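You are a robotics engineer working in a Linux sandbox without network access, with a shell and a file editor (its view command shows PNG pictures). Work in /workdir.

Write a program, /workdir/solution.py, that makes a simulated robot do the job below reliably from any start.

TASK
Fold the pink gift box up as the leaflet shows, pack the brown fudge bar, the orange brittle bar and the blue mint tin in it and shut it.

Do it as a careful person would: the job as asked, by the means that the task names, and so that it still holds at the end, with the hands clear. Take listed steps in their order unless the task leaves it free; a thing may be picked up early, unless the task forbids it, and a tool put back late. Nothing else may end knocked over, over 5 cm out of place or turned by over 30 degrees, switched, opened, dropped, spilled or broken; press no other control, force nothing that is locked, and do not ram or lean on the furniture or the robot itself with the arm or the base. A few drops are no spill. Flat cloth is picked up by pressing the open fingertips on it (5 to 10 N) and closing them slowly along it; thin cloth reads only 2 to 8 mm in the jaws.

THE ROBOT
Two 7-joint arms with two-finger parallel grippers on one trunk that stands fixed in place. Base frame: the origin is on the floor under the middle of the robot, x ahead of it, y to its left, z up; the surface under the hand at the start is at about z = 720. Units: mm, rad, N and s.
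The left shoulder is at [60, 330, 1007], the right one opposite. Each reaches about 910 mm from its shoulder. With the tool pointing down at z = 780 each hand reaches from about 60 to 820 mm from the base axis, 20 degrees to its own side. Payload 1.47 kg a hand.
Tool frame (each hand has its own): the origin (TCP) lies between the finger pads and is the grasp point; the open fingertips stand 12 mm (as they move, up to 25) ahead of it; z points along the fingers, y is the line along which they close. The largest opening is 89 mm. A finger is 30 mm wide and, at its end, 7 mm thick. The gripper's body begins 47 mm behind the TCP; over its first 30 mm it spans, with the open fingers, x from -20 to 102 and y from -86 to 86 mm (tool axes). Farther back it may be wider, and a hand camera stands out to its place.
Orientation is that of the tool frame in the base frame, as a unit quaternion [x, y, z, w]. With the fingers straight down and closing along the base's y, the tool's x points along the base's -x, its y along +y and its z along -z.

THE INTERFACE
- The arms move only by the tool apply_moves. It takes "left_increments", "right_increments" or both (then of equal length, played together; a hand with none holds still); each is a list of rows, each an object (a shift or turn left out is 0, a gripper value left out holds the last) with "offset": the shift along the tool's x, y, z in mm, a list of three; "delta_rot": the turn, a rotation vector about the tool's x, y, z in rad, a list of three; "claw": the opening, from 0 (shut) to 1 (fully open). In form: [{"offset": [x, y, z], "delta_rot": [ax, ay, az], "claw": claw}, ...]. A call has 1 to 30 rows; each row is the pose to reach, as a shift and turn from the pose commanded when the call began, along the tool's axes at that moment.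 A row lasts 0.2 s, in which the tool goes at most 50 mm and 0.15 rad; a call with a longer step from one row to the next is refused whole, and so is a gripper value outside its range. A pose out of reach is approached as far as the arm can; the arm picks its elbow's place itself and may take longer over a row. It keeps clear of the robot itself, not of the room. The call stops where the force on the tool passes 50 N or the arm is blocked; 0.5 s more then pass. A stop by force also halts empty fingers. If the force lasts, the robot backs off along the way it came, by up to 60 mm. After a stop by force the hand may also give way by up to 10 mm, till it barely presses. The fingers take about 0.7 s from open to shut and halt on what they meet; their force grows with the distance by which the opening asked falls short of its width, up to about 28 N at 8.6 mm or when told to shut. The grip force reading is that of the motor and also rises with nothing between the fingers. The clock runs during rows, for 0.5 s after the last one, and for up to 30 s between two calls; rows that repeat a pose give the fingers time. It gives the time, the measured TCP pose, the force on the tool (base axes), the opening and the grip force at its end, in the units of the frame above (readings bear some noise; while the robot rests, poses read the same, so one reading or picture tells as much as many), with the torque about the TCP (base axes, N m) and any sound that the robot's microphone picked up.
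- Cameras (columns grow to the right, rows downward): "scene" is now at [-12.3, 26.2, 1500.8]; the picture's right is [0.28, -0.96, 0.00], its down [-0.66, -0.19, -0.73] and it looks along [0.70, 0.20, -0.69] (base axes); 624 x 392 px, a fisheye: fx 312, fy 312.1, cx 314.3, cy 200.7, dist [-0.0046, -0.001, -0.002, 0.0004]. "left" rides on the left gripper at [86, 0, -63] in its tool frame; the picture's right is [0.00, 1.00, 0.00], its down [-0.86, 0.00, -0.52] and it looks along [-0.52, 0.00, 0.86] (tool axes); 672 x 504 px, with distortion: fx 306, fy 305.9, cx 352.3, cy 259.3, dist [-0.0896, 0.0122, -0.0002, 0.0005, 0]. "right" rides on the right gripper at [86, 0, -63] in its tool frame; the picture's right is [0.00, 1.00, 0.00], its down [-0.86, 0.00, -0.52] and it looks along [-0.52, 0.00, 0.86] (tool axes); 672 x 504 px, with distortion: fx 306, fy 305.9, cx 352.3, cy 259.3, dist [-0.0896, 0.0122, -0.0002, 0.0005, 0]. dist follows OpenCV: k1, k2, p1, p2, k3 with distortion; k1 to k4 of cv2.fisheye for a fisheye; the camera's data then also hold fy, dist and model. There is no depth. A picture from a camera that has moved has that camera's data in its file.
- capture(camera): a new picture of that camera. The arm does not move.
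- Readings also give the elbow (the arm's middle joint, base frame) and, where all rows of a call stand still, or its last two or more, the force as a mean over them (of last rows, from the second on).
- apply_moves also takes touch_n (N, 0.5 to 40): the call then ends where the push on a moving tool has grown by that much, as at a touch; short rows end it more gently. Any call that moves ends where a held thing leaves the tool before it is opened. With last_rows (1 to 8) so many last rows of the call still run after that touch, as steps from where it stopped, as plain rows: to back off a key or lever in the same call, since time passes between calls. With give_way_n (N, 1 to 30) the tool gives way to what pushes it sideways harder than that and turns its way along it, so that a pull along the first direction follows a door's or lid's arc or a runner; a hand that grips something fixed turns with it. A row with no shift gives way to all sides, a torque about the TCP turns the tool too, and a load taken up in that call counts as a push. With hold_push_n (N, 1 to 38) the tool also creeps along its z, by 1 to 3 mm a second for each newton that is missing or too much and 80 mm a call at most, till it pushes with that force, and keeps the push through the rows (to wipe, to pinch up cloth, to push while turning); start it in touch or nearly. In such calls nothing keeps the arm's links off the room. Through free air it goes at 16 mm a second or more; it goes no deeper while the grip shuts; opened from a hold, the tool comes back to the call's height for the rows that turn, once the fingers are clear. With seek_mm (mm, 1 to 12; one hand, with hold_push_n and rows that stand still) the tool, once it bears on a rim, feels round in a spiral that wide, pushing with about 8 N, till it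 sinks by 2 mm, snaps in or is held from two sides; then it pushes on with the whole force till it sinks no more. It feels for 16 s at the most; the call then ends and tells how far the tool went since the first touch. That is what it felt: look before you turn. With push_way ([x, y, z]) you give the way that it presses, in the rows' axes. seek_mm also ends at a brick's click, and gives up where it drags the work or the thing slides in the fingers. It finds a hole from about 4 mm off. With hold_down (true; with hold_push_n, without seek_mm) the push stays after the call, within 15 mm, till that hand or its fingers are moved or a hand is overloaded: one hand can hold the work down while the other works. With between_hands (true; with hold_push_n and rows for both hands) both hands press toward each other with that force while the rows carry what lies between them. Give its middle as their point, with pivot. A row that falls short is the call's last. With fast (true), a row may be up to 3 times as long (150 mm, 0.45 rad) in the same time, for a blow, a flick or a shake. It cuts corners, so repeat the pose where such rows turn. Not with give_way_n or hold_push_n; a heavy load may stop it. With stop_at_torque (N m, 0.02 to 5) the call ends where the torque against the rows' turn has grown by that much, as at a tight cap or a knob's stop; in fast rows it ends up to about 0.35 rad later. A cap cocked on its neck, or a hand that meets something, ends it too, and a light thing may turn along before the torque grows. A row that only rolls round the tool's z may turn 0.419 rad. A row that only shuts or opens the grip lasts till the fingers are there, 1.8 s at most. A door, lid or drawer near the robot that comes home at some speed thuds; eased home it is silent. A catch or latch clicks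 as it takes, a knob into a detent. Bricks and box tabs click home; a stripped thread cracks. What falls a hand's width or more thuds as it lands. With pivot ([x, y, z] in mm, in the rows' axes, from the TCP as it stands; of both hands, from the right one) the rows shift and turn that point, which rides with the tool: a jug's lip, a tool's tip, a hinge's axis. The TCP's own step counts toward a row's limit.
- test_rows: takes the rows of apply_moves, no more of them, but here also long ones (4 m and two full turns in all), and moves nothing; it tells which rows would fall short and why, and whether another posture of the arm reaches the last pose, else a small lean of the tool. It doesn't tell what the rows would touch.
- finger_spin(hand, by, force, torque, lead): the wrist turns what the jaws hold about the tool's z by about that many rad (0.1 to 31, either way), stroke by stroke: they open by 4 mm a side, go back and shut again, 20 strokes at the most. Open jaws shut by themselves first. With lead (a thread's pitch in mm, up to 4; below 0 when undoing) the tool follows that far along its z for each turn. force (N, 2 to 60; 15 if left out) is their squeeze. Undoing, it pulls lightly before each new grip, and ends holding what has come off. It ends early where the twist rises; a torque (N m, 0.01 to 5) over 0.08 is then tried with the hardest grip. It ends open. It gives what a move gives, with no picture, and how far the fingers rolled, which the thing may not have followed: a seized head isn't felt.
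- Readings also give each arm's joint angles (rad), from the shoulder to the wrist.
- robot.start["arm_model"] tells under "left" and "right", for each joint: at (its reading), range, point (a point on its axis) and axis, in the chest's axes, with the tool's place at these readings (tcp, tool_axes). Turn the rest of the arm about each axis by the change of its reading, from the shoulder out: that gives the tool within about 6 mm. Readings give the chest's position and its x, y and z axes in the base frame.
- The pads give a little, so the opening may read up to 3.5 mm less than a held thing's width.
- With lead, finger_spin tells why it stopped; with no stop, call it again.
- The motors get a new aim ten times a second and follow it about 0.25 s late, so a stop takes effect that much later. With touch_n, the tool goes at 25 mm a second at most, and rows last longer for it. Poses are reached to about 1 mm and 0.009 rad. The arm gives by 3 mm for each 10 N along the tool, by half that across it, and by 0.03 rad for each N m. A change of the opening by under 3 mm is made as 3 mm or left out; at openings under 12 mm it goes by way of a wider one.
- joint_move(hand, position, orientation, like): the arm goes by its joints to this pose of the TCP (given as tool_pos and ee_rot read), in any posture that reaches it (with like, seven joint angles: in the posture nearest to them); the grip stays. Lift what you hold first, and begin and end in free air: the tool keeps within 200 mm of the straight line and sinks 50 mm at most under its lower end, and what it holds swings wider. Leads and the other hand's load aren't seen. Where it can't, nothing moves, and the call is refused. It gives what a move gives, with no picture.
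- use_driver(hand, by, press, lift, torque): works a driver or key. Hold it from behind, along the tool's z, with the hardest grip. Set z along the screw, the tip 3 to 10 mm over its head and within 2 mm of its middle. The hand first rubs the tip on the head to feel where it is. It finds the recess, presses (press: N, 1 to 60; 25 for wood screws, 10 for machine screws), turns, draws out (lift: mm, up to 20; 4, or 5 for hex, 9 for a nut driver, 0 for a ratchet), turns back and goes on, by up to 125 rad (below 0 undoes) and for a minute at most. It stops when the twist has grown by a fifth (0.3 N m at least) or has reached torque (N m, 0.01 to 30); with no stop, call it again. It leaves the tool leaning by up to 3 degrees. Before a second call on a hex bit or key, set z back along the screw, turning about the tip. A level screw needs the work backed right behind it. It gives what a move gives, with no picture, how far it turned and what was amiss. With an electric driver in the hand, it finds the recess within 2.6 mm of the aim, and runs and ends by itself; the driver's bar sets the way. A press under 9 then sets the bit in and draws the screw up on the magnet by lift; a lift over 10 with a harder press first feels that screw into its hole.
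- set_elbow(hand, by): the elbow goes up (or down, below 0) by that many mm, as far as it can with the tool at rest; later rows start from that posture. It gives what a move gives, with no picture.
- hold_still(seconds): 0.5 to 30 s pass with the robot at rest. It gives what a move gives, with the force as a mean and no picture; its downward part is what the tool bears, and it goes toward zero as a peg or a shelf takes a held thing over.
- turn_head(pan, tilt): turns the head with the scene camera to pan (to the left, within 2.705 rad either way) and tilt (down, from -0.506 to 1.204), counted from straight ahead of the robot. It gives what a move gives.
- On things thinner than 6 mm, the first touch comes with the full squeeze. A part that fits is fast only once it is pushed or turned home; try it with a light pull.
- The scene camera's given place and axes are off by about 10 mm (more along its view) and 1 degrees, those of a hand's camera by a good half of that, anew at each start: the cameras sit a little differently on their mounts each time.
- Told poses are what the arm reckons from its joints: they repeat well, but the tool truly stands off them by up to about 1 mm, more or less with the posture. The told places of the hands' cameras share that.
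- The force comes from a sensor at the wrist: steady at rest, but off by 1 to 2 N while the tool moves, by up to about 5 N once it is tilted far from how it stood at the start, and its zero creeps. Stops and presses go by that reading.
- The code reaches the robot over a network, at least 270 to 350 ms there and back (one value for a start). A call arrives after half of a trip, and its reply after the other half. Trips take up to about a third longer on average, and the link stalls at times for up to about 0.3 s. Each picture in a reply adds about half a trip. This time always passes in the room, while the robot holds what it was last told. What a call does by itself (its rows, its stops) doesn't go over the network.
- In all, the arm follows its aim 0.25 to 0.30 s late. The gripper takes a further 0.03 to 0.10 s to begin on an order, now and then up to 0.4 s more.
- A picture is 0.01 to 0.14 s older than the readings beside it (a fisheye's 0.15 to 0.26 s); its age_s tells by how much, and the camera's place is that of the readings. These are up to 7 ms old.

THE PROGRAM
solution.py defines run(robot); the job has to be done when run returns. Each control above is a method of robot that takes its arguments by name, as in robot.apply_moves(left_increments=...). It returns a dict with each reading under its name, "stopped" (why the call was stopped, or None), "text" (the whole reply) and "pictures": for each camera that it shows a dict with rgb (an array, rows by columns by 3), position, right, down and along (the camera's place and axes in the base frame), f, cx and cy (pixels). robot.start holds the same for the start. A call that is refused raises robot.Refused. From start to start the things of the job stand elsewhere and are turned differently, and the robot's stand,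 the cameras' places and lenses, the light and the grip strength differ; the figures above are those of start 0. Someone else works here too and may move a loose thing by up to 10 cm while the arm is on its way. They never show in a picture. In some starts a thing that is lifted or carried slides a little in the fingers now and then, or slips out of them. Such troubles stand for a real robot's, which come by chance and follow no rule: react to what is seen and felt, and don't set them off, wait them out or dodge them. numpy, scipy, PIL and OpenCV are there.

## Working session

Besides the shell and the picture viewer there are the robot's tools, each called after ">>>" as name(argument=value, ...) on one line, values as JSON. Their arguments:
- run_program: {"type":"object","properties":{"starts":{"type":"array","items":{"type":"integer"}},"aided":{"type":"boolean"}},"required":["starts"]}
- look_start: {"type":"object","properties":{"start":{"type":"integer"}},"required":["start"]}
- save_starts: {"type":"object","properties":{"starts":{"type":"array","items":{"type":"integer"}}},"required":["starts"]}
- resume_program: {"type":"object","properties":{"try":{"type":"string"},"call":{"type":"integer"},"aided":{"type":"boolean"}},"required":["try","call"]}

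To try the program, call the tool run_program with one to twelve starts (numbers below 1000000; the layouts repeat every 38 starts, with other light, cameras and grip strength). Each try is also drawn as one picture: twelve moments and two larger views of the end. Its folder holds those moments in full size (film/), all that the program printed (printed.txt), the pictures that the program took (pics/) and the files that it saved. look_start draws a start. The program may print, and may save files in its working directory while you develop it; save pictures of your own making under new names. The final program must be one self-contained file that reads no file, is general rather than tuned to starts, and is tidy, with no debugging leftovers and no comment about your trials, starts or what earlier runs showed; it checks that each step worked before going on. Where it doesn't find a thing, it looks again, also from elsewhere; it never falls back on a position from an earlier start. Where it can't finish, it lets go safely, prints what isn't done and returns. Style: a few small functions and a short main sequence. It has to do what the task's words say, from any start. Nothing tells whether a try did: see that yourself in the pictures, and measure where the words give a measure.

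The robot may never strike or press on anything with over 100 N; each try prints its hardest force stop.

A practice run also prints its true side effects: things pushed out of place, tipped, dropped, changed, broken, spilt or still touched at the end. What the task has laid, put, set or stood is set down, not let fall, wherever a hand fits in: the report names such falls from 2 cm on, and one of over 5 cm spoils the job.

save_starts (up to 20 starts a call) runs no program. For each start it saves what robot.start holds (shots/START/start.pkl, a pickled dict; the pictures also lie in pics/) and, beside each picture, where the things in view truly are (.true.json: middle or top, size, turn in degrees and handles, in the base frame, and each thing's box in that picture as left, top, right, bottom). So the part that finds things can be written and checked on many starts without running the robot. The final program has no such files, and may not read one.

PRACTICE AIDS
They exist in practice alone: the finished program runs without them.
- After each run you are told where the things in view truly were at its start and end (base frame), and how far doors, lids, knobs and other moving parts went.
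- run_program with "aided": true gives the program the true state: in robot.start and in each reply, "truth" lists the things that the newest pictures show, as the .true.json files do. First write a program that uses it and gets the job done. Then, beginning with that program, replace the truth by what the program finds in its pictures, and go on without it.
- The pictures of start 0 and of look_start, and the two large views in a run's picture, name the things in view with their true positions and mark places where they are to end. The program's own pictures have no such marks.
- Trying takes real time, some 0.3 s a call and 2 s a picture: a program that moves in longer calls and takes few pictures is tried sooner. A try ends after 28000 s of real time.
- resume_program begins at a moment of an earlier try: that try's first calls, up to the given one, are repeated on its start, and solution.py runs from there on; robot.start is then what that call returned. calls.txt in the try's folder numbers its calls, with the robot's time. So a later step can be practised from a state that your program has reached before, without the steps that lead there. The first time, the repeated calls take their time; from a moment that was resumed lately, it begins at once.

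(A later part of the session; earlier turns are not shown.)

>>> resume_program(try="runs/031_start1", call=205, aided=true)

```text
start 1: the program ran to its end; ended at 573 s after 55 calls; force stops 0; side effects: none; picture: runs/035_start1/film.png
truly, at the start (base frame, mm): pink gift box middle [567.0, -147.0, 721.0], turned -163.0 degrees; brown fudge bar middle [399.0, -33.0, 728.0], turned 148.0 degrees; pink gift box inside top [568.0, -149.0, 723.0], turned -163.0 degrees; orange brittle bar middle [360.0, -276.0, 728.0], turned -175.0 degrees; blue mint tin middle [816.0, -320.0, 728.0], turned -125.0 degrees; pink gift box right back ear middle [493.0, -249.0, 721.0], turned to 0.0 degrees (shut 90.0, open 0.0); pink gift box right lid wing middle [524.0, -317.0, 721.0], turned to 0.0 degrees (shut 90.0, open 0.0); pink gift box right side middle [470.0, -177.0, 721.0], turned to -0.0 degrees (shut 90.0, open 0.0); pink gift box lid middle [610.0, -288.0, 721.0], turned to 0.0 degrees (shut 90.0, open 0.0); pink gift box back wall middle [589.0, -220.0, 721.0], turned to 0.0 degrees (shut 90.0, open 0.0); pink gift box right front ear middle [448.0, -103.0, 721.0], turned to -0.0 degrees (shut 90.0, open 0.0); pink gift box lid flap middle [629.0, -352.0, 721.0], turned to 0.0 degrees (shut 90.0, open 0.0); pink gift box inner wall middle [532.0, -31.0, 721.0], turned to 0.0 degrees (shut 90.0, open 0.0); pink gift box wall top middle [538.0, -52.0, 721.0], turned to -0.0 degrees (shut 90.0, open 0.0); pink gift box front wall middle [545.0, -74.0, 721.0], turned to -0.0 degrees (shut 90.0, open 0.0); pink gift box left front ear middle [641.0, -44.0, 721.0], turned to -0.0 degrees (shut 90.0, open 0.0)
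truly, at the end (base frame, mm): pink gift box middle [517.0, -28.0, 721.0], turned 180.0 degrees; brown fudge bar middle [720.0, 130.0, 728.0], turned -180.0 degrees; pink gift box inside top [517.0, -29.0, 723.0], turned 180.0 degrees; orange brittle bar middle [360.0, -276.0, 728.0], turned -175.0 degrees; blue mint tin middle [816.0, -320.0, 728.0], turned -125.0 degrees; pink gift box wall top middle [517.0, 26.0, 761.0], turned to 80.7 degrees (shut 90.0, open 0.0); pink gift box front wall middle [517.0, 29.0, 741.0], turned to 89.3 degrees (shut 90.0, open 0.0); pink gift box inner wall middle [517.0, 22.0, 742.0], turned to 98.1 degrees (shut 90.0, open 0.0); pink gift box lid middle [516.0, -96.0, 802.0], turned to 52.5 degrees (shut 90.0, open 0.0); pink gift box lid flap middle [516.0, -69.0, 847.0], turned to 95.7 degrees (shut 90.0, open 0.0); pink gift box right lid wing middle [440.0, -81.0, 801.0], turned to 93.8 degrees (shut 90.0, open 0.0); pink gift box right side middle [435.0, -27.0, 741.0], turned to 90.7 degrees (shut 90.0, open 0.0); pink gift box back wall middle [516.0, -96.0, 737.0], turned to 51.7 degrees (shut 90.0, open 0.0); pink gift box left lid wing middle [592.0, -82.0, 801.0], turned to 96.7 degrees (shut 90.0, open 0.0); pink gift box left side middle [598.0, -28.0, 741.0], turned to 90.7 degrees (shut 90.0, open 0.0); pink gift box right back ear middle [457.0, -82.0, 741.0], turned to 87.1 degrees (shut 90.0, open 0.0)
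truly, parts that move: pink gift box right back ear turns from 90 (shut) to 0 (open) degrees: 0 at the start, 0 to 90 on the way, 87.1 at the end; pink gift box right lid wing turns from 90 (shut) to 0 (open) degrees: 0 at the start, 0 to 93.8 on the way, 93.8 at the end; pink gift box right side turns from 90 (shut) to 0 (open) degrees: -0 at the start, -0 to 90.7 on the way, 90.7 at the end; pink gift box lid turns from 90 (shut) to 0 (open) degrees: 0 at the start, 0 to 93.2 on the way, 52.5 at the end; pink gift box back wall turns from 90 (shut) to 0 (open) degrees: 0 at the start, 0 to 90.7 on the way, 51.7 at the end; pink gift box right front ear turns from 90 (shut) to 0 (open) degrees: -0 at the start, -0 to -0 on the way, -0 at the end; pink gift box lid flap turns from 90 (shut) to 0 (open) degrees: 0 at the start, 0 to 98.2 on the way, 95.7 at the end; pink gift box inner wall turns from 90 (shut) to 0 (open) degrees: 0 at the start, 0 to 98.1 on the way, 98.1 at the end
 iwall=98 llwing=97 lflap=96 rlwing=94 wtop=81
 r [  0.3 199.4   0.1] F [0.9 8.9 3. ] r [  0.4 191.9  41.7] F [0.4 7.9 1.3]  T 519 -29 721 179.0 bwall=9 iwall=98 llwing=97 lid=12 lflap=96 rlwing=94 wtop=81
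 r [  0.5 170.8  73.4] F [2.4 5.8 2.5]  T 519 -29 721 179.0 bwall=4 iwall=98 lid=40 lflap=96 rlwing=94 wtop=81
  T 519 -29 721 179.0 iwall=98 llwing=97 lid=14 lflap=96 rlwing=94 wtop=81
 r [ -1.  195.5   5.1] F [0.8 9.8 1.9]  T 519 -29 721 179.0 iwall=98 llwing=97 lid=15 lflap=96 rlwing=94 wtop=81
 r [ -0.7 165.8  55.7] F [-0.5  2.1 -0.3]  T 519 -29 721 179.0 bwall=10 iwall=98 llwing=97 lid=36 lflap=96 rlwing=94 wtop=81
 r [ -0.5 100.6 111.2] F [ 0.3  1.1 -1. ]  T 519 -29 721 179.0 bwall=38 iwall=98 lid=45 lflap=96 rlwing=94 wtop=81
 r [ -0.5  25.8 119.9] F [-0.2  0.9 -0.5]  T 519 -29 721 179.0 bwall=72 iwall=98 llwing=97 lid=46 lflap=96 wtop=81
  T 519 -29 721 179.0 bwall=37 iwall=98 llwing=97 lid=24 lflap=96 wtop=81
  T 516 -27 721 180.0 bwall=37 iwall=98 lid=23 lflap=96 rlwing=94 wtop=81
 l [ -0.7 -45.3  47.5] F [ 2.9 -0.8 10.5] r [  1.2  25.3 120.6] F [ 0.4  1.  -0.6]  T 517 -28 722 179.0 bwall=79 iwall=98 llwing=97 lid=38 lflap=96 rlwing=94 wtop=81
 r [  0.8 -20.3  89.2] F [-0.1  1.1  0.1]  T 517 -28 722 179.0 bwall=91 iwall=98 llwing=97 lid=58 lflap=96 rlwing=94 wtop=81
 r [  0.8 -25.9  74.2] F [1.2 1.5 2.7]  T 517 -28 722 179.0 bwall=91 iwall=98 llwing=97 lid=68 lflap=98 rlwing=94 wtop=81
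 r [  1.4 -29.   64.8] F [0.7 1.  0.1]  T 517 -28 722 179.0 bwall=91 iwall=98 llwing=97 lid=75 lflap=98 rlwing=94 wtop=81
 r [  0.1 -30.9  56.9] F [0.7 1.1 2.1]  T 517 -28 722 179.0 bwall=91 iwall=98 llwing=97 lid=80 lflap=97 rlwing=94 wtop=81
 l [  0.6 -58.3  39.4] F [-0.2  0.8 -0.8]  T 517 -28 722 179.0 bwall=90 iwall=98 llwing=97 lid=81 lflap=96 rlwing=94 wtop=81
 r [  1.3 -32.9  45.6] F [0.1 0.6 0.4]  T 517 -27 721 179.0 bwall=91 iwall=98 llwing=97 lid=87 lflap=96 rlwing=94 wtop=81
 r [  1.  -33.8  40.9] F [0.5 0.6 0.7]  T 517 -27 721 179.0 bwall=91 iwall=98 llwing=97 lid=90 lflap=96 rlwing=94 wtop=81
 r [  0.8 -34.   37.9] F [1.9 1.2 3.6]  T 517 -27 721 179.0 bwall=91 iwall=98 llwing=97 lid=93 lflap=96 rlwing=94 wtop=81
  T 517 -28 721 179.0 bwall=90 iwall=98 llwing=97 lid=88 lflap=96 rlwing=94 wtop=81
  T 517 -28 721 180.0 iwall=98 llwing=97 lid=52 lflap=96 rlwing=94 wtop=81
jm [0.05, -0.08, 0.0, 2.33, -0.0, 0.89, 1.09] [0.063, -0.075, -0.016, 2.33, 0.0, 0.885, 1.098] 570.9
  T 517 -28 721 180.0 bwall=52 iwall=98 llwing=97 lid=52 lflap=96 rlwing=94 wtop=81
```

```bash
cd /workdir; ls; ls runs | tail -20; wc -l dev/*.py
```

```text
dev
pics
runs
shots
show.py
solution.py
start0
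021_start1
022_start1
023_start1
024_start1
025_start1
026_start1
027_start1
028_start1
029_start1
030_start1
031_start1
032_start1
032_start3
032_start4
032_start5
032_start6
032_start7
033_start1
034_start1
035_start1
  272 dev/base.py
   35 dev/cam.py
    7 dev/film.py
   12 dev/fp.py
   12 dev/mont.py
   11 dev/o.py
   20 dev/t1.py
  369 total
```

```bash
cd /workdir; cat dev/base.py; cat dev/t1.py
```

```text
import numpy as np, cv2
from scipy.spatial.transform import Rotation as Rot
np.set_printoptions(precision=1,suppress=True,linewidth=200)
def unit(v):
    v=np.asarray(v,float); return v/np.linalg.norm(v)
def frame(z,x):
    z=unit(z); x=np.asarray(x,float); x=unit(x-z*(x@z)); return np.c_[x,np.cross(z,x),z]
def rz(a): return Rot.from_euler('z',a,degrees=True).as_matrix()
def rx(a): return Rot.from_euler('x',a,degrees=True).as_matrix()
def ry(a): return Rot.from_euler('y',a,degrees=True).as_matrix()
def down(cam,lean=0,toward=0):
    "camera side points to azimuth cam; the hand's top leans by lean toward azimuth toward"
    R=rz(cam)@np.diag([1.,-1,-1])
    return rz(toward)@ry(lean)@rz(-toward)@R
class Bot:
    def __init__(s,robot):
        s.r=robot; s.last=robot.start
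        s.cmd={}
        for h in ('left','right'): s.sync(h)
    def pose(s,h):
        return np.array(s.last[h+'_tool_pos'],float),Rot.from_quat(s.last[h+'_ee_rot']).as_matrix()
    def sync(s,h): s.cmd[h]=s.pose(h)
    def note(s):
        t=[l for l in s.last['text'].split('\n') if l.split(':')[0] not in s.last and 'allow a turn' not in l]
        st=s.last['stopped']
        if st and 'as much as was asked' in st: st=None
        t+=[l for l in s.last['text'].split('\n') if 'short' in l or 'sound' in l or 'click' in l]
        if st or t: print('   !',st,t)
    def path(s,h,pts,step=40,astep=0.13,**kw):
        way=[]; p0,R0=s.cmd[h]
        for pt in pts:
            p,R=np.array(pt[0],float),pt[1]; c=pt[2] if len(pt)>2 else None
            rv=Rot.from_matrix(R0.T@R).as_rotvec()
            n=int(max(1,np.ceil(np.linalg.norm(p-p0)/step),np.ceil(np.linalg.norm(rv)/astep)))
            way+=[(p0+(p-p0)*i/n,R0@Rot.from_rotvec(rv*i/n).as_matrix(),c) for i in range(1,n+1)]
            p0,R0=p,R
        for k in range(0,len(way),30):
            p0,R0=s.cmd[h]
            rows=[dict(offset=(R0.T@(q-p0)).tolist(),delta_rot=Rot.from_matrix(R0.T@Q).as_rotvec().tolist(),**({} if c is None else dict(claw=c))) for q,Q,c in way[k:k+30]]
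            s.last=s.r.apply_moves(**{h+'_increments':rows},**kw)
            s.cmd[h]=way[k:k+30][-1][:2]
            s.note()
            if s.last['stopped'] or 'short by' in s.last['text'] or 'hold_push_n' in kw: s.sync(h); break
        return s.last
    def go(s,h,p,R=None,claw=None,**kw):
        return s.path(h,[(p,s.cmd[h][1] if R is None else R,claw)],**kw)
    def jump(s,h,p,R,like=None):
        kw={} if like is None else dict(like=list(like))
        s.last=s.r.joint_move(hand=h,position=list(map(float,p)),orientation=Rot.from_matrix(R).as_quat().tolist(),**kw); s.note(); s.cmd[h]=(np.array(p,float),R)
    def truth(s,cam='scene'):
        r=s.r.capture(camera=cam)
        T={t['name'].replace('pink gift box ',''):t for t in r['truth']}
        b=T.get('pink gift box',{})
        print('  T',*['%.0f'%v for v in b.get('centre',[])],b.get('yaw'),' '.join(''.join(w[0] if i<len(n.split())-1 else w for i,w in enumerate(n.split()))+'=%.0f'%t['now'] for n,t in sorted(T.items()) if abs(t.get('now',0))>0.5 and not any(k in n for k in HIDE)))
        return T
HIDE=()
def tiplen(w): return np.sqrt(55**2-(w/2-8.9)**2)-29.9
HOME={'left':[0.45,0.0,0.0,2.0,0.0,1.15,0.5],'right':[0.45,0.0,0.0,2.0,0.0,1.15,0.5]}
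def home(b):
    b.jump('left',(450,170,980),down(0),HOME['left']); print(b.last['left_joint angles'],b.last['left_elbow'])
    b.jump('right',(450,-190,980),down(0),HOME['right']); print(b.last['right_joint angles'],b.last['right_elbow'])
class Box:
    def __init__(s,c,yaw): s.c=np.array([c[0],c[1],720.]); s.yaw=yaw; s.R=rz(yaw)
    def p(s,*a): return s.c+s.R@np.array(a,float).ravel()
    def inv(s,p): return s.R.T@(np.array(p)-s.c)
    def tool(s,tip,R,at=(0,0),w=0):
        "pose with the tip point (at: tool x,y) on tip; both in box axes"
        R=s.R@R
        return s.p(tip)-R@np.array([at[0],at[1],tiplen(w)]),R
def show(b,B,h,at=(0,0),w=0,tag=''):
    p,R=b.pose(h)
    print(tag,h[0],B.inv(p+R@np.array([at[0],at[1],tiplen(w)])),'F',B.R.T@b.last[h+'_ft_force'],'q',np.round(b.last[h+'_joint angles'],1)) if 0 else print(tag,h[0],B.inv(p+R@np.array([at[0],at[1],tiplen(w)])),'F',B.R.T@b.last[h+'_ft_force'],end='')
def turn(b,h,p,az0,az1,claw=None,R1=None):
    "vertical tool from azimuth az0 to az1 (unwrapped) while going to p"
    p0=b.cmd[h][0]; n=int(abs(az1-az0)//45)+1
    b.path(h,[(p0+(np.array(p)-p0)*i/n,down(az0+(az1-az0)*i/n),claw) for i in range(1,n+1)])
def boxof(T): return Box(T['pink gift box']['centre'],T['pink gift box']['yaw'])
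Z=np.array([0,0,1.])
def wrap(a): return (a+180)%360-180
def pdir(R,d): return list(map(float,R.T@np.array(d,float)))
def azim(b,h):
    R=b.cmd[h][1]; a=np.degrees(np.arctan2(R[1,0],R[0,0]))
    m=-35 if h=='left' else 35
    return m+wrap(a-m)
def travel(b,h,p,R,claw=None,high=800):
    "up, across (turning the safe way round), down"
    p=np.array(p,float); p0,R0=b.cmd[h]; m=-35 if h=='left' else 35
    a0=azim(b,h); a1=m+wrap(np.degrees(np.arctan2(R[1,0],R[0,0]))-m)
    u=np.r_[p0[:2],max(p0[2],high)]; v=np.r_[p[:2],max(p[2],high)]
    n=int(abs(a1-a0)//60)+1
    pts=[(u,R0)]+[(u+(v-u)*i/n,down(a0+(a1-a0)*i/n),claw) for i in range(1,n)]+[(v,R,claw),(p,R,claw)]
    b.path(h,pts,step=45,astep=0.14)
    if b.last['stopped']: raise Exception('travel stopped')
    b.sync(h)
def press(b,h,p,R,n,hold=False):
    travel(b,h,np.array(p)+(0,0,8),R,0)
    b.path(h,[(np.array(p)+(0,0,4),R),(np.array(p)+(0,0,-6),R)],touch_n=2,step=2)
    b.path(h,[b.cmd[h]]*3,hold_push_n=n,push_way=pdir(R,-Z),**(dict(hold_down=True) if hold else {}))
def bestaz(h,a,period=180):
    m=-35 if h=='left' else 35
    return m+(a-m+period/2)%period-period/2
W=Box((0,0),0)
def pick(b,h,c,yaw,w):
    R=down(bestaz(h,yaw))
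    travel(b,h,(c[0],c[1],720+2.5+tiplen(w)),R,(w+24)/89,high=830)
    b.path(h,[b.cmd[h]+((w-2)/89,)]*3); print('grip',b.last[h+'_width'],b.last[h+'_finger_force'])
def put(b,h,c,yaw,w,z=720):
    R=down(bestaz(h,yaw))
    travel(b,h,(c[0],c[1],z+2.5+tiplen(w)+4),R,high=810); print('carry',b.last[h+'_width'],b.last[h+'_finger_force'])
    b.go(h,b.cmd[h][0]-8*Z,touch_n=2,step=2)
    b.path(h,[b.cmd[h]+((w+14)/89,)]*3+[(b.cmd[h][0]+80*Z,R)])
def drag(b,h,B,goal):
    d=np.r_[np.array(goal)-B.c[:2],0]/0.72
    u=d/np.linalg.norm(d)
    p=B.p(0,50,3)-u*40
    R=down(bestaz(h,np.degrees(np.arctan2(d[1],d[0]))))
    press(b,h,p+tiplen(0)*Z,R,6)
    b.go(h,b.cmd[h][0]+d,hold_push_n=6,step=20)
    b.go(h,b.cmd[h][0]+60*Z)
def spin(b,h,B,ang,end):
    "end=-1 front, +1 lid"
    s=np.sign(ang)*end   # x side of the box that is pushed
    q=np.array([109*s,157.]) if end>0 else np.array([77*s,-125.])
    g=np.array([0,43.]); l=q[1]-g[1]
    c=g-np.array([0,105**2/l])
    R0=down(0)
    az=bestaz(h,B.yaw+ang/2)-B.yaw-ang/2
    f=np.r_[q+(15*s,0),0.8]; c=np.r_[c,0]
    travel(b,h,*B.tool(f+(12*s,0,0),down(az)),0)
    b.path(h,[B.tool(c+rz(a)@(f-c),down(az+a)) for a in np.linspace(0,ang,int(abs(ang)/4)+2)],step=8)
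    p,R=B.tool(c+rz(ang)@(f+(6*s,0,0)-c),down(az+ang))
    b.path(h,[(p,R),(p+60*Z,R)])

def dirv(a): return np.array([np.cos(np.radians(a)),np.sin(np.radians(a)),0])
S=lambda a: np.sin(np.radians(a)); C=lambda a: np.cos(np.radians(a))
def tipof(b,B,h,at):
    p,Q=b.pose(h); return B.inv(p+Q@[at[0],at[1],tiplen(0)])
def hold(b,h,B,xy,cam,lean,toward,n=33,bias=(0,0)):
    R=down(cam,lean,toward); d=R.T@-Z
    at=(15*np.sign(d[0])*(abs(d[0])>0.05),4*np.sign(d[1])*(abs(d[1])>0.05))
    press(b,h,*B.tool((xy[0],xy[1],3),R,at),n,hold=True)
    f=np.array(b.last[h+'_ft_force'])*(1,1,0)+B.R@np.r_[bias,0]; p,R=b.cmd[h]
    b.path(h,[(p+f/1.25,R)]*4,hold_push_n=n,push_way=pdir(R,-Z),hold_down=True); show(b,B,h,at,tag='hold')
def letgo(b,h,up=45): b.go(h,b.cmd[h][0]+up*Z); b.sync(h)
def away(b,h):
    p,R=b.cmd[h]; travel(b,h,(480,200 if h=='left' else -320,850),down(azim(b,h)),high=830)
def raise_(b,h,B,hinge,out,r,n=15,first=38,dbg=0,second=True):
    u=dirv(out); R=down(out); at=(-15,0); o=np.r_[hinge,0.]
    T=lambda rho,z: B.tool(o+u*rho+z*Z,R,at)
    travel(b,h,*T(r+9,8),0)
    b.path(h,[T(r+9,4),T(r+9,-5)],touch_n=2,step=2); z=tipof(b,B,h,at)[2]
    o=o+Z*(z-0.5)
    sh=unit((np.array([60,330 if h=='left' else -330,0])-T(r,0)[0])*(1,1,0)); dz=-0.25*n*max(0,-sh@B.R@u)
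    b.path(h,[T(r+9,dz*min(1,i/5)) for i in range(10)],hold_push_n=n,push_way=[-1,0,0])
    q=tipof(b,B,h,at)-o; d=q@u-r; print('table',round(z,1),'edge at',round(d,1),end=''); show(b,B,h,at)
    o=o+u*d
    b.cmd[h]=T(r,q[2]-0.55*max(0,b.last[h+'_ft_force'][2])-0.5)
    a0=np.degrees(np.arcsin(max(0,q[2])/r))
    b.path(h,[T(r*C(a),r*S(a)) for a in np.linspace(a0,first,12)],hold_push_n=n,push_way=[-1,0,0])
    if dbg: show(b,B,h,at); b.truth(h)
    q=tipof(b,B,h,at)-o
    b.path(h,[T(r+14,q[2]-6),T(r+14,3)],step=8); b.sync(h)
    if dbg: b.truth(h)
    if not second: return T,o,u
    e=4
    b.path(h,[T(r+1,1)]+[T(r*C(a)-e,1+r*(S(a)-S(14))) for a in np.arange(14,55,5)])
    if dbg: show(b,B,h,at); b.truth(h)
    return T,o,u
def fold(b,h,B,hinge,out,r,end,dbg=0,wait=0,**kw):
    T,o,u=raise_(b,h,B,hinge,out,r,dbg=dbg,**kw); at=(-15,0)
    q=0.75*r
    arc=lambda a: np.array([q*C(a)+1.5*S(a),2+q*S(a)-1.5*C(a)])
    b.path(h,[T(6,0.65*r)]+[T(*arc(a)) for a in np.linspace(90,end,7)],step=5); aim=arc(end)
    for i in range(3):
        t=tipof(b,B,h,at)-o; t=np.array([t@u,t[2]]); a=np.degrees(np.arctan2(t[1]-2,t[0])+np.arcsin(1.5/q)); print(' at',round(a),end=''); show(b,B,h,at)
        if a>end-3 or np.linalg.norm(b.last[h+'_ft_force'])>22: break
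        aim=aim+arc(end)-t
        b.path(h,[T(*aim)]*2,step=3)
    if wait: b.r.hold_still(seconds=wait)
    if dbg: b.truth(h)
    b.path(h,[T(*arc(a)) for a in np.linspace(end,90,5)]+[T(14,q),T(14,60)],step=8); b.sync(h); b.truth(h)
def ear(b,h,B,sx,sy,end,q=33,wait=0):
    R=down(180); o=np.array([81.5*sx,53.2*sy,6])
    def P(f,z=0):
        d=np.array([-sx*S(f),sy*C(f),0]); n=np.array([-sx*C(f),-sy*S(f),0])
        return B.tool(o+q*d-n*(1.5+15*abs(n[0])+4*abs(n[1]))+z*Z,R)
    travel(b,h,*P(-75,45),0)
    b.path(h,[P(f) for f in np.linspace(-75,end,17)]+[P(end)]*int(wait*5))
    b.path(h,[P(f) for f in np.linspace(end,60,6)]+[P(60,50)]); b.sync(h); b.truth(h)
def front1(b,B,dbg=1):
    h='left'
    T,o,u=raise_(b,h,B,(10,-99),270,40.5,n=13,first=52,dbg=0,second=False)
    L=lambda y,z,x=-30: B.tool((x,y,z),down(270),(-15,0))
    P=lambda a,r=78: L(-56.6-r*C(a),r*S(a)-9)
    b.path(h,[L(-153,3),L(-141,1),L(-137,1)]+[P(a) for a in (9,14,19,24,30,36,42,48,54,60)]+[L(-74,61),L(-57,61),L(-40,60)],step=6); show(b,B,h,(-15,0)); b.truth(h)
    for pts in ([(-20,54)],[(5,43)],[(2,28)],[(-3,20)],[(-8,15)]):
        b.path(h,[L(*p) for p in pts],step=5); show(b,B,h,(-15,0)); b.truth(h)
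    b.path(h,[L(0,24),L(3,43),L(-25,62),L(-45,80),L(-45,100)],step=10); b.sync(h); b.truth(h)
def chain(y0,sg,links,angs,off=1.5):
    "point of a folded strip (y,z), off: toward the outer face"
    p=np.array([y0,1.5]); a=0
    for l,t in zip(links,angs): a+=t; p=p+l*np.array([sg*C(a),S(a)])
    return p+off*np.array([sg*S(a),-C(a)])
def straddle(b,B,x=-40):
    h='left'
    def A(y,z,lean,w=None):
        if w is None: w=(y+58.5)/C(lean)
        return B.tool((x,y,z),down(180,lean,270),(0,w/2),w)+(w/89,)
    def rep(t):
        p,Q=b.pose(h); ww=b.last[h+'_width']; print(t,'A',B.inv(p+Q@[0,ww/2,tiplen(ww)]),'w',ww,b.last[h+'_finger_force'],'F',B.R.T@b.last[h+'_ft_force'],end=''); b.truth(h)
    travel(b,h,*A(-96,56,35,44),high=830)
    for pts in ([(-65,59,35,44),(-42,55,35,44),(-26,45,33,42)],[(-26,33,18),(-27.5,20,5),(-28,4,0)],[(-36,4,0),(-44,4,0),(-50,4,0)]):
        for k in range(3):
            b.path(h,[A(*p) for p in pts],step=5)
            if not b.last['stopped']: break
            pts=pts[-1:]
    b.path(h,[b.cmd[h]+(0,)]*4); rep(0); print(b.last['text'][-300:])
    b.path(h,[b.cmd[h]+(30/89,)]*4); letgo(b,h,70); rep('off')
def lidpath(b,B,angs,s=95,off=0,x=0):
    b.path('right',[B.tool((x,*chain(56.7,1,(39,s),a,off)),down(90),(-15,0)) for a in angs],step=7); show(b,B,'right',(-15,0)); b.truth('right')
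def backup(b,B):
    h='right'; R=down(90); at=(-15,0)
    T=lambda y,z: B.tool((0,y,z),R,at)
    travel(b,h,*T(210,8),0)
    b.path(h,[T(210,4),T(210,-5)],touch_n=2,step=2); z=tipof(b,B,h,at)[2]-0.5
    b.path(h,[T(210,z)]*10,hold_push_n=9,push_way=[-1,0,0]); show(b,B,h,at)
    y=tipof(b,B,h,at)[1]; b.cmd[h]=T(y,z-2)
    b.path(h,[T(y-110*(1-C(a)),z+110*S(a)) for a in np.linspace(0,22,12)],hold_push_n=9,push_way=[-1,0,0]); show(b,B,h,at); b.truth(h)
    b.path(h,[T(183,58),T(172,72)],step=6); show(b,B,h,at); b.truth(h)
    b.path(h,[T(195,55),T(214,34),T(214,5)],step=12); b.sync(h); b.truth(h)
    for pts in ([(203,3),(189,4)],[(182,25),(165,55)],[(135,85),(100,110)],[(60,122),(25,119)]):
        b.path(h,[T(*p) for p in pts],step=8); show(b,B,h,at); b.truth(h)
    b.r.hold_still(seconds=3)
    b.path(h,[T(60,122),T(110,115),T(175,110),T(200,130)],step=15); b.sync(h); b.truth(h)
def grab(b,h,c,R,w,ask):
    d=R.T@-Z; at=(15*np.sign(d[0])*(abs(d[0])>0.05),0)
    p=np.array([c[0],c[1],729.])-R[:,2]*(tiplen(w)-4.5); low=(p+R@[at[0],0,tiplen(w)])[2]
    p=p+Z*max(0,722.5-low)
    jtravel(b,h,p+40*Z,R,(w+24)/89,high=880); b.go(h,p,step=15)
    b.path(h,[b.cmd[h]+(ask/89,)]*3); print('grip',b.last[h+'_width'],b.last[h+'_finger_force'])
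    return R.T@(np.array([c[0],c[1],720.])-b.pose(h)[0])
def place(b,h,B,xy,R,g,w):
    R=B.R@R; p=B.p(xy[0],xy[1],3)-R@g
    jtravel(b,h,p+45*Z,R,high=900); b.go(h,p+5*Z,step=10); print('carry',b.last[h+'_width'],b.last[h+'_finger_force'])
    b.go(h,p-3*Z,touch_n=2,step=2); print(B.inv(b.pose(h)[0]+R@g))
    b.path(h,[b.cmd[h]+((w+6)/89,)]*4); letgo(b,h,60)
    T=b.truth(h); print({n:(B.inv(t['centre']),t['yaw']) for n,t in T.items() if 'bar' in n or 'tin' in n})
def fk(m,q):
    "tool place, tool axes, joint points and axes in the chest's axes"
    R=np.eye(3); t=np.zeros(3); P=[]; A=[]
    for p,a,d in zip(np.array(m['point']),np.array(m['axis']),np.array(q)-m['at']):
        P.append(R@p+t); A.append(R@a); Q=Rot.from_rotvec(a*d).as_matrix(); t=t+R@(p-Q@p); R=R@Q
    return R@m['tcp']+t,R@np.array(m['tool_axes']).T,np.array(P),np.array(A)
def ik(m,h,p,R,sw=0):
    s=1 if h=='right' else -1; d=p-R[:,2]*250-m['point'][0]; rad=np.arctan2(d[1],d[0])
    az=np.arctan2(R[1,0],R[0,0])-rad
    q=np.array([s*rad,0.4,sw,1.9,0,1.0,-s*((az+np.pi)%(2*np.pi)-np.pi)]); free=[0,1,3,4,5,6]
    for i in range(60):
        t,Q,P,A=fk(m,q); e=np.r_[(p-t)/300,Rot.from_matrix(R@Q.T).as_rotvec()]
        if np.linalg.norm(e)<2e-3: return q
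        J=np.r_[np.cross(A,t-P).T/300,A.T][:,free]
        q[free]+=np.clip(np.linalg.solve(J.T@J+1e-3*np.eye(6),J.T@e),-0.25,0.25)
    return None
MODEL={'left': {'at': [0.15656, 0.33022, 0.50964, 1.40412, -0.1604, 1.44793, -2.47837], 'range': [[-3.05433, 3.05433], [-2.02458, 2.05949], [-3.05433, 3.05433], [-0.05236, 3.15905], [-3.05433, 3.05433], [-1.65806, 3.10669], [-3.05433, 3.05433]], 'point': [[60.0, 330.0, 0.0], [60.0, 330.0, 0.0], [153.9, 315.2, 277.2], [192.7, 283.1, 262.3], [475.7, 78.0, 296.4], [475.7, 78.0, 296.4], [535.7, 31.3, 199.4]], 'axis': [[0.0, 0.0, -1.0], [0.1558, 0.9878, 0.0], [-0.3203, 0.0505, -0.946], [0.5919, 0.7904, -0.1582], [-0.7826, 0.6105, 0.1222], [0.6151, 0.7884, 0.0004], [-0.0006, 0.0, 1.0]], 'slides': [False, False, False, False, False, False, False], 'tcp': [535.8, 31.3, 49.6], 'tool_axes': [[-1.0, -0.0007, -0.0006], [-0.0007, 1.0, 0.0], [0.0006, 0.0, -1.0]]}, 'right': {'at': [-0.9526, -0.66043, 0.82449, 2.42863, 0.49655, 1.23726, 2.72167], 'range': [[-3.05433, 3.05433], [-2.02458, 2.05949], [-3.05433, 3.05433], [-0.05236, 3.15905], [-3.05433, 3.05433], [-1.65806, 3.10669], [-3.05433, 3.05433]], 'point': [[60.0, -330.0, 0.0], [60.0, -330.0, 0.0], [-44.2, -183.5, 231.4], [3.5, -184.1, 253.2], [334.6, -291.5, 206.4], [334.6, -291.5, 206.4], [404.2, -322.6, 109.6]], 'axis': [[0.0, 0.0, 1.0], [0.8149, 0.5796, 0.0], [-0.3556, 0.4999, 0.7897], [0.2171, 0.866, -0.4505], [0.8636, -0.3855, -0.325], [0.4077, 0.9131, 0.0001], [0.0024, -0.0009, -1.0]], 'slides': [False, False, False, False, False, False, False], 'tcp': [404.6, -322.7, -40.2], 'tool_axes': [[-1.0, 0.0, -0.0024], [0.0, 1.0, -0.0009], [0.0024, -0.0009, -1.0]]}}
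def jtravel(b,h,p,R,claw=None,high=800):
    p=np.array(p,float); p0,R0=b.cmd[h]
    if p0[2]<high: b.path(h,[(np.r_[p0[:2],high],R0,claw)],step=45)
    v=np.r_[p[:2],max(p[2],high)]
    q=ik(MODEL[h],h,v-b.last['chest position'],R)
    b.jump(h,v,R,q); print('jm',np.round(q,2).tolist(),b.last[h+'_joint angles'],b.last['clock'])
    if b.last['stopped']: raise Exception('jump stopped')
    b.sync(h); b.path(h,[(p,R,claw)],step=40); b.sync(h)
HIDE=('ear','side','front')
def away2(b): jtravel(b,'right',(480,-310,900),down(-60),high=900)
def lidpath(b,B,angs,s,**kw):
    b.path('right',[B.tool((0,*chain(56.7,1,(39,s),a,1)),down(90),(-15,0)) for a in angs],step=5,**kw); show(b,B,'right',(-15,0)); b.truth('right')
def shut(b,B):
    R=down(270,30,270); press(b,'left',*B.tool((0,-47,48.5),R,(-15,0)),10,hold=True); show(b,B,'left',(-15,0))
    T=lambda y,z: B.tool((0,y,z),down(90),(-15,0))
    travel(b,'right',*T(175,80),0,high=880)
    b.path('right',[T(135,88),T(100,105),T(60,118),T(25,120)],step=10); show(b,B,'right',(-15,0)); b.truth('right')
    lidpath(b,B,[(88,35),(88,48),(88,62)],92)
    for angs in ([(88,72)],[(88,78)],[(88,84)]): lidpath(b,B,angs,90,touch_n=8)
    p,R=b.cmd['left']; b.go('left',p+B.R@[0,-12,0],step=4); show(b,B,'left',(-15,0)); b.truth('right')
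    for angs in ([(90,88)],[(91,90)],[(91,93)]): lidpath(b,B,angs,90,touch_n=8)
    letgo(b,'right',8); b.truth('right'); letgo(b,'right',100); b.truth('right'); letgo(b,'left'); away(b,'left'); away2(b); b.truth()
def run(robot):
    b=Bot(robot)
    B=boxof(b.truth('right'))
    backup(b,B)
    letgo(b,'left',60); B=boxof(b.truth('left'))
    shut(b,B)
```

View /workdir/start0/pics/000_scene.png

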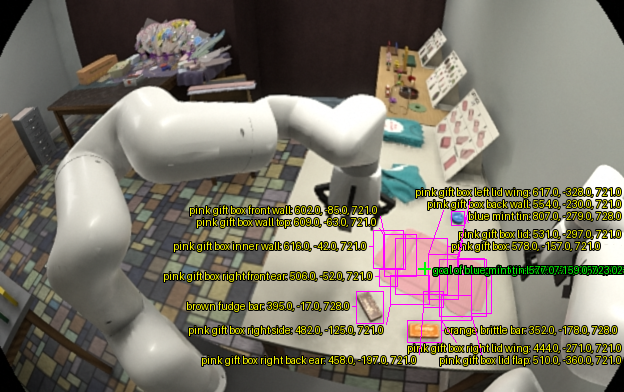

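```bash
cd /workdir; ls pics | head -50; cat runs/035_start1/printed.txt | tail -50; tail -30 runs/035_start1/calls.txt; ls runs/035_start1 runs/035_start1/pics | head -80
```

```text
b004.png
b011.png
l0.png
m.png
m0.png
m1.png
o.png
o0.png
o1.png
  T 519 -29 721 179.0 iwall=98 llwing=97 lflap=96 rlwing=94 wtop=81
 r [  0.3 199.4   0.1] F [0.9 8.9 3. ] r [  0.4 191.9  41.7] F [0.4 7.9 1.3]  T 519 -29 721 179.0 bwall=9 iwall=98 llwing=97 lid=12 lflap=96 rlwing=94 wtop=81
 r [  0.5 170.8  73.4] F [2.4 5.8 2.5]  T 519 -29 721 179.0 bwall=4 iwall=98 lid=40 lflap=96 rlwing=94 wtop=81
  T 519 -29 721 179.0 iwall=98 llwing=97 lid=14 lflap=96 rlwing=94 wtop=81
 r [ -1.  195.5   5.1] F [0.8 9.8 1.9]  T 519 -29 721 179.0 iwall=98 llwing=97 lid=15 lflap=96 rlwing=94 wtop=81
 r [ -0.7 165.8  55.7] F [-0.5  2.1 -0.3]  T 519 -29 721 179.0 bwall=10 iwall=98 llwing=97 lid=36 lflap=96 rlwing=94 wtop=81
 r [ -0.5 100.6 111.2] F [ 0.3  1.1 -1. ]  T 519 -29 721 179.0 bwall=38 iwall=98 lid=45 lflap=96 rlwing=94 wtop=81
 r [ -0.5  25.8 119.9] F [-0.2  0.9 -0.5]  T 519 -29 721 179.0 bwall=72 iwall=98 llwing=97 lid=46 lflap=96 wtop=81
  T 519 -29 721 179.0 bwall=37 iwall=98 llwing=97 lid=24 lflap=96 wtop=81
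  T 516 -27 721 180.0 bwall=37 iwall=98 lid=23 lflap=96 rlwing=94 wtop=81
 l [ -0.7 -45.3  47.5] F [ 2.9 -0.8 10.5] r [  1.2  25.3 120.6] F [ 0.4  1.  -0.6]  T 517 -28 722 179.0 bwall=79 iwall=98 llwing=97 lid=38 lflap=96 rlwing=94 wtop=81
 r [  0.8 -20.3  89.2] F [-0.1  1.1  0.1]  T 517 -28 722 179.0 bwall=91 iwall=98 llwing=97 lid=58 lflap=96 rlwing=94 wtop=81
 r [  0.8 -25.9  74.2] F [1.2 1.5 2.7]  T 517 -28 722 179.0 bwall=91 iwall=98 llwing=97 lid=68 lflap=98 rlwing=94 wtop=81
 r [  1.4 -29.   64.8] F [0.7 1.  0.1]  T 517 -28 722 179.0 bwall=91 iwall=98 llwing=97 lid=75 lflap=98 rlwing=94 wtop=81
 r [  0.1 -30.9  56.9] F [0.7 1.1 2.1]  T 517 -28 722 179.0 bwall=91 iwall=98 llwing=97 lid=80 lflap=97 rlwing=94 wtop=81
 l [  0.6 -58.3  39.4] F [-0.2  0.8 -0.8]  T 517 -28 722 179.0 bwall=90 iwall=98 llwing=97 lid=81 lflap=96 rlwing=94 wtop=81
 r [  1.3 -32.9  45.6] F [0.1 0.6 0.4]  T 517 -27 721 179.0 bwall=91 iwall=98 llwing=97 lid=87 lflap=96 rlwing=94 wtop=81
 r [  1.  -33.8  40.9] F [0.5 0.6 0.7]  T 517 -27 721 179.0 bwall=91 iwall=98 llwing=97 lid=90 lflap=96 rlwing=94 wtop=81
 r [  0.8 -34.   37.9] F [1.9 1.2 3.6]  T 517 -27 721 179.0 bwall=91 iwall=98 llwing=97 lid=93 lflap=96 rlwing=94 wtop=81
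  T 517 -28 721 179.0 bwall=90 iwall=98 llwing=97 lid=88 lflap=96 rlwing=94 wtop=81
  T 517 -28 721 180.0 iwall=98 llwing=97 lid=52 lflap=96 rlwing=94 wtop=81
jm [0.05, -0.08, 0.0, 2.33, -0.0, 0.89, 1.09] [0.063, -0.075, -0.016, 2.33, 0.0, 0.885, 1.098] 570.9
  T 517 -28 721 180.0 bwall=52 iwall=98 llwing=97 lid=52 lflap=96 rlwing=94 wtop=81
231 537.5 s apply_moves
232 539.1 s apply_moves
233 543.6 s apply_moves
234 543.9 s capture
235 547.7 s apply_moves
236 548.0 s capture
237 549.9 s apply_moves
238 550.2 s capture
239 551.7 s apply_moves
240 552.0 s capture
241 553.4 s apply_moves
242 553.8 s capture
243 555.4 s apply_moves
244 555.7 s capture
245 557.1 s apply_moves
246 557.5 s capture
247 558.7 s apply_moves
248 559.0 s capture
249 560.2 s apply_moves
250 560.5 s capture
251 561.8 s apply_moves
252 562.1 s capture
253 563.7 s apply_moves
254 564.0 s capture
255 565.5 s apply_moves
256 567.5 s apply_moves
257 568.6 s apply_moves
258 570.9 s joint_move
259 572.0 s apply_moves
260 572.3 s capture
runs/035_start1:
calls.txt
film
film.png
pics
printed.txt
solution.py

runs/035_start1/pics:
251_right.json
251_right.png
256_right.json
256_right.png
258_right.json
258_right.png
260_right.json
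260_right.png
262_right.json
262_right.png
264_right.json
264_right.png
267_right.json
267_right.png
269_right.json
269_right.png
272_right.json
272_right.png
274_left.json
274_left.png
280_right.json
280_right.png
283_right.json
283_right.png
285_right.json
285_right.png
287_right.json
287_right.png
289_right.json
289_right.png
291_right.json
291_right.png
293_right.json
293_right.png
295_right.json
295_right.png
297_right.json
297_right.png
299_right.json
299_right.png
301_right.json
301_right.png
307_scene.json
307_scene.png
```

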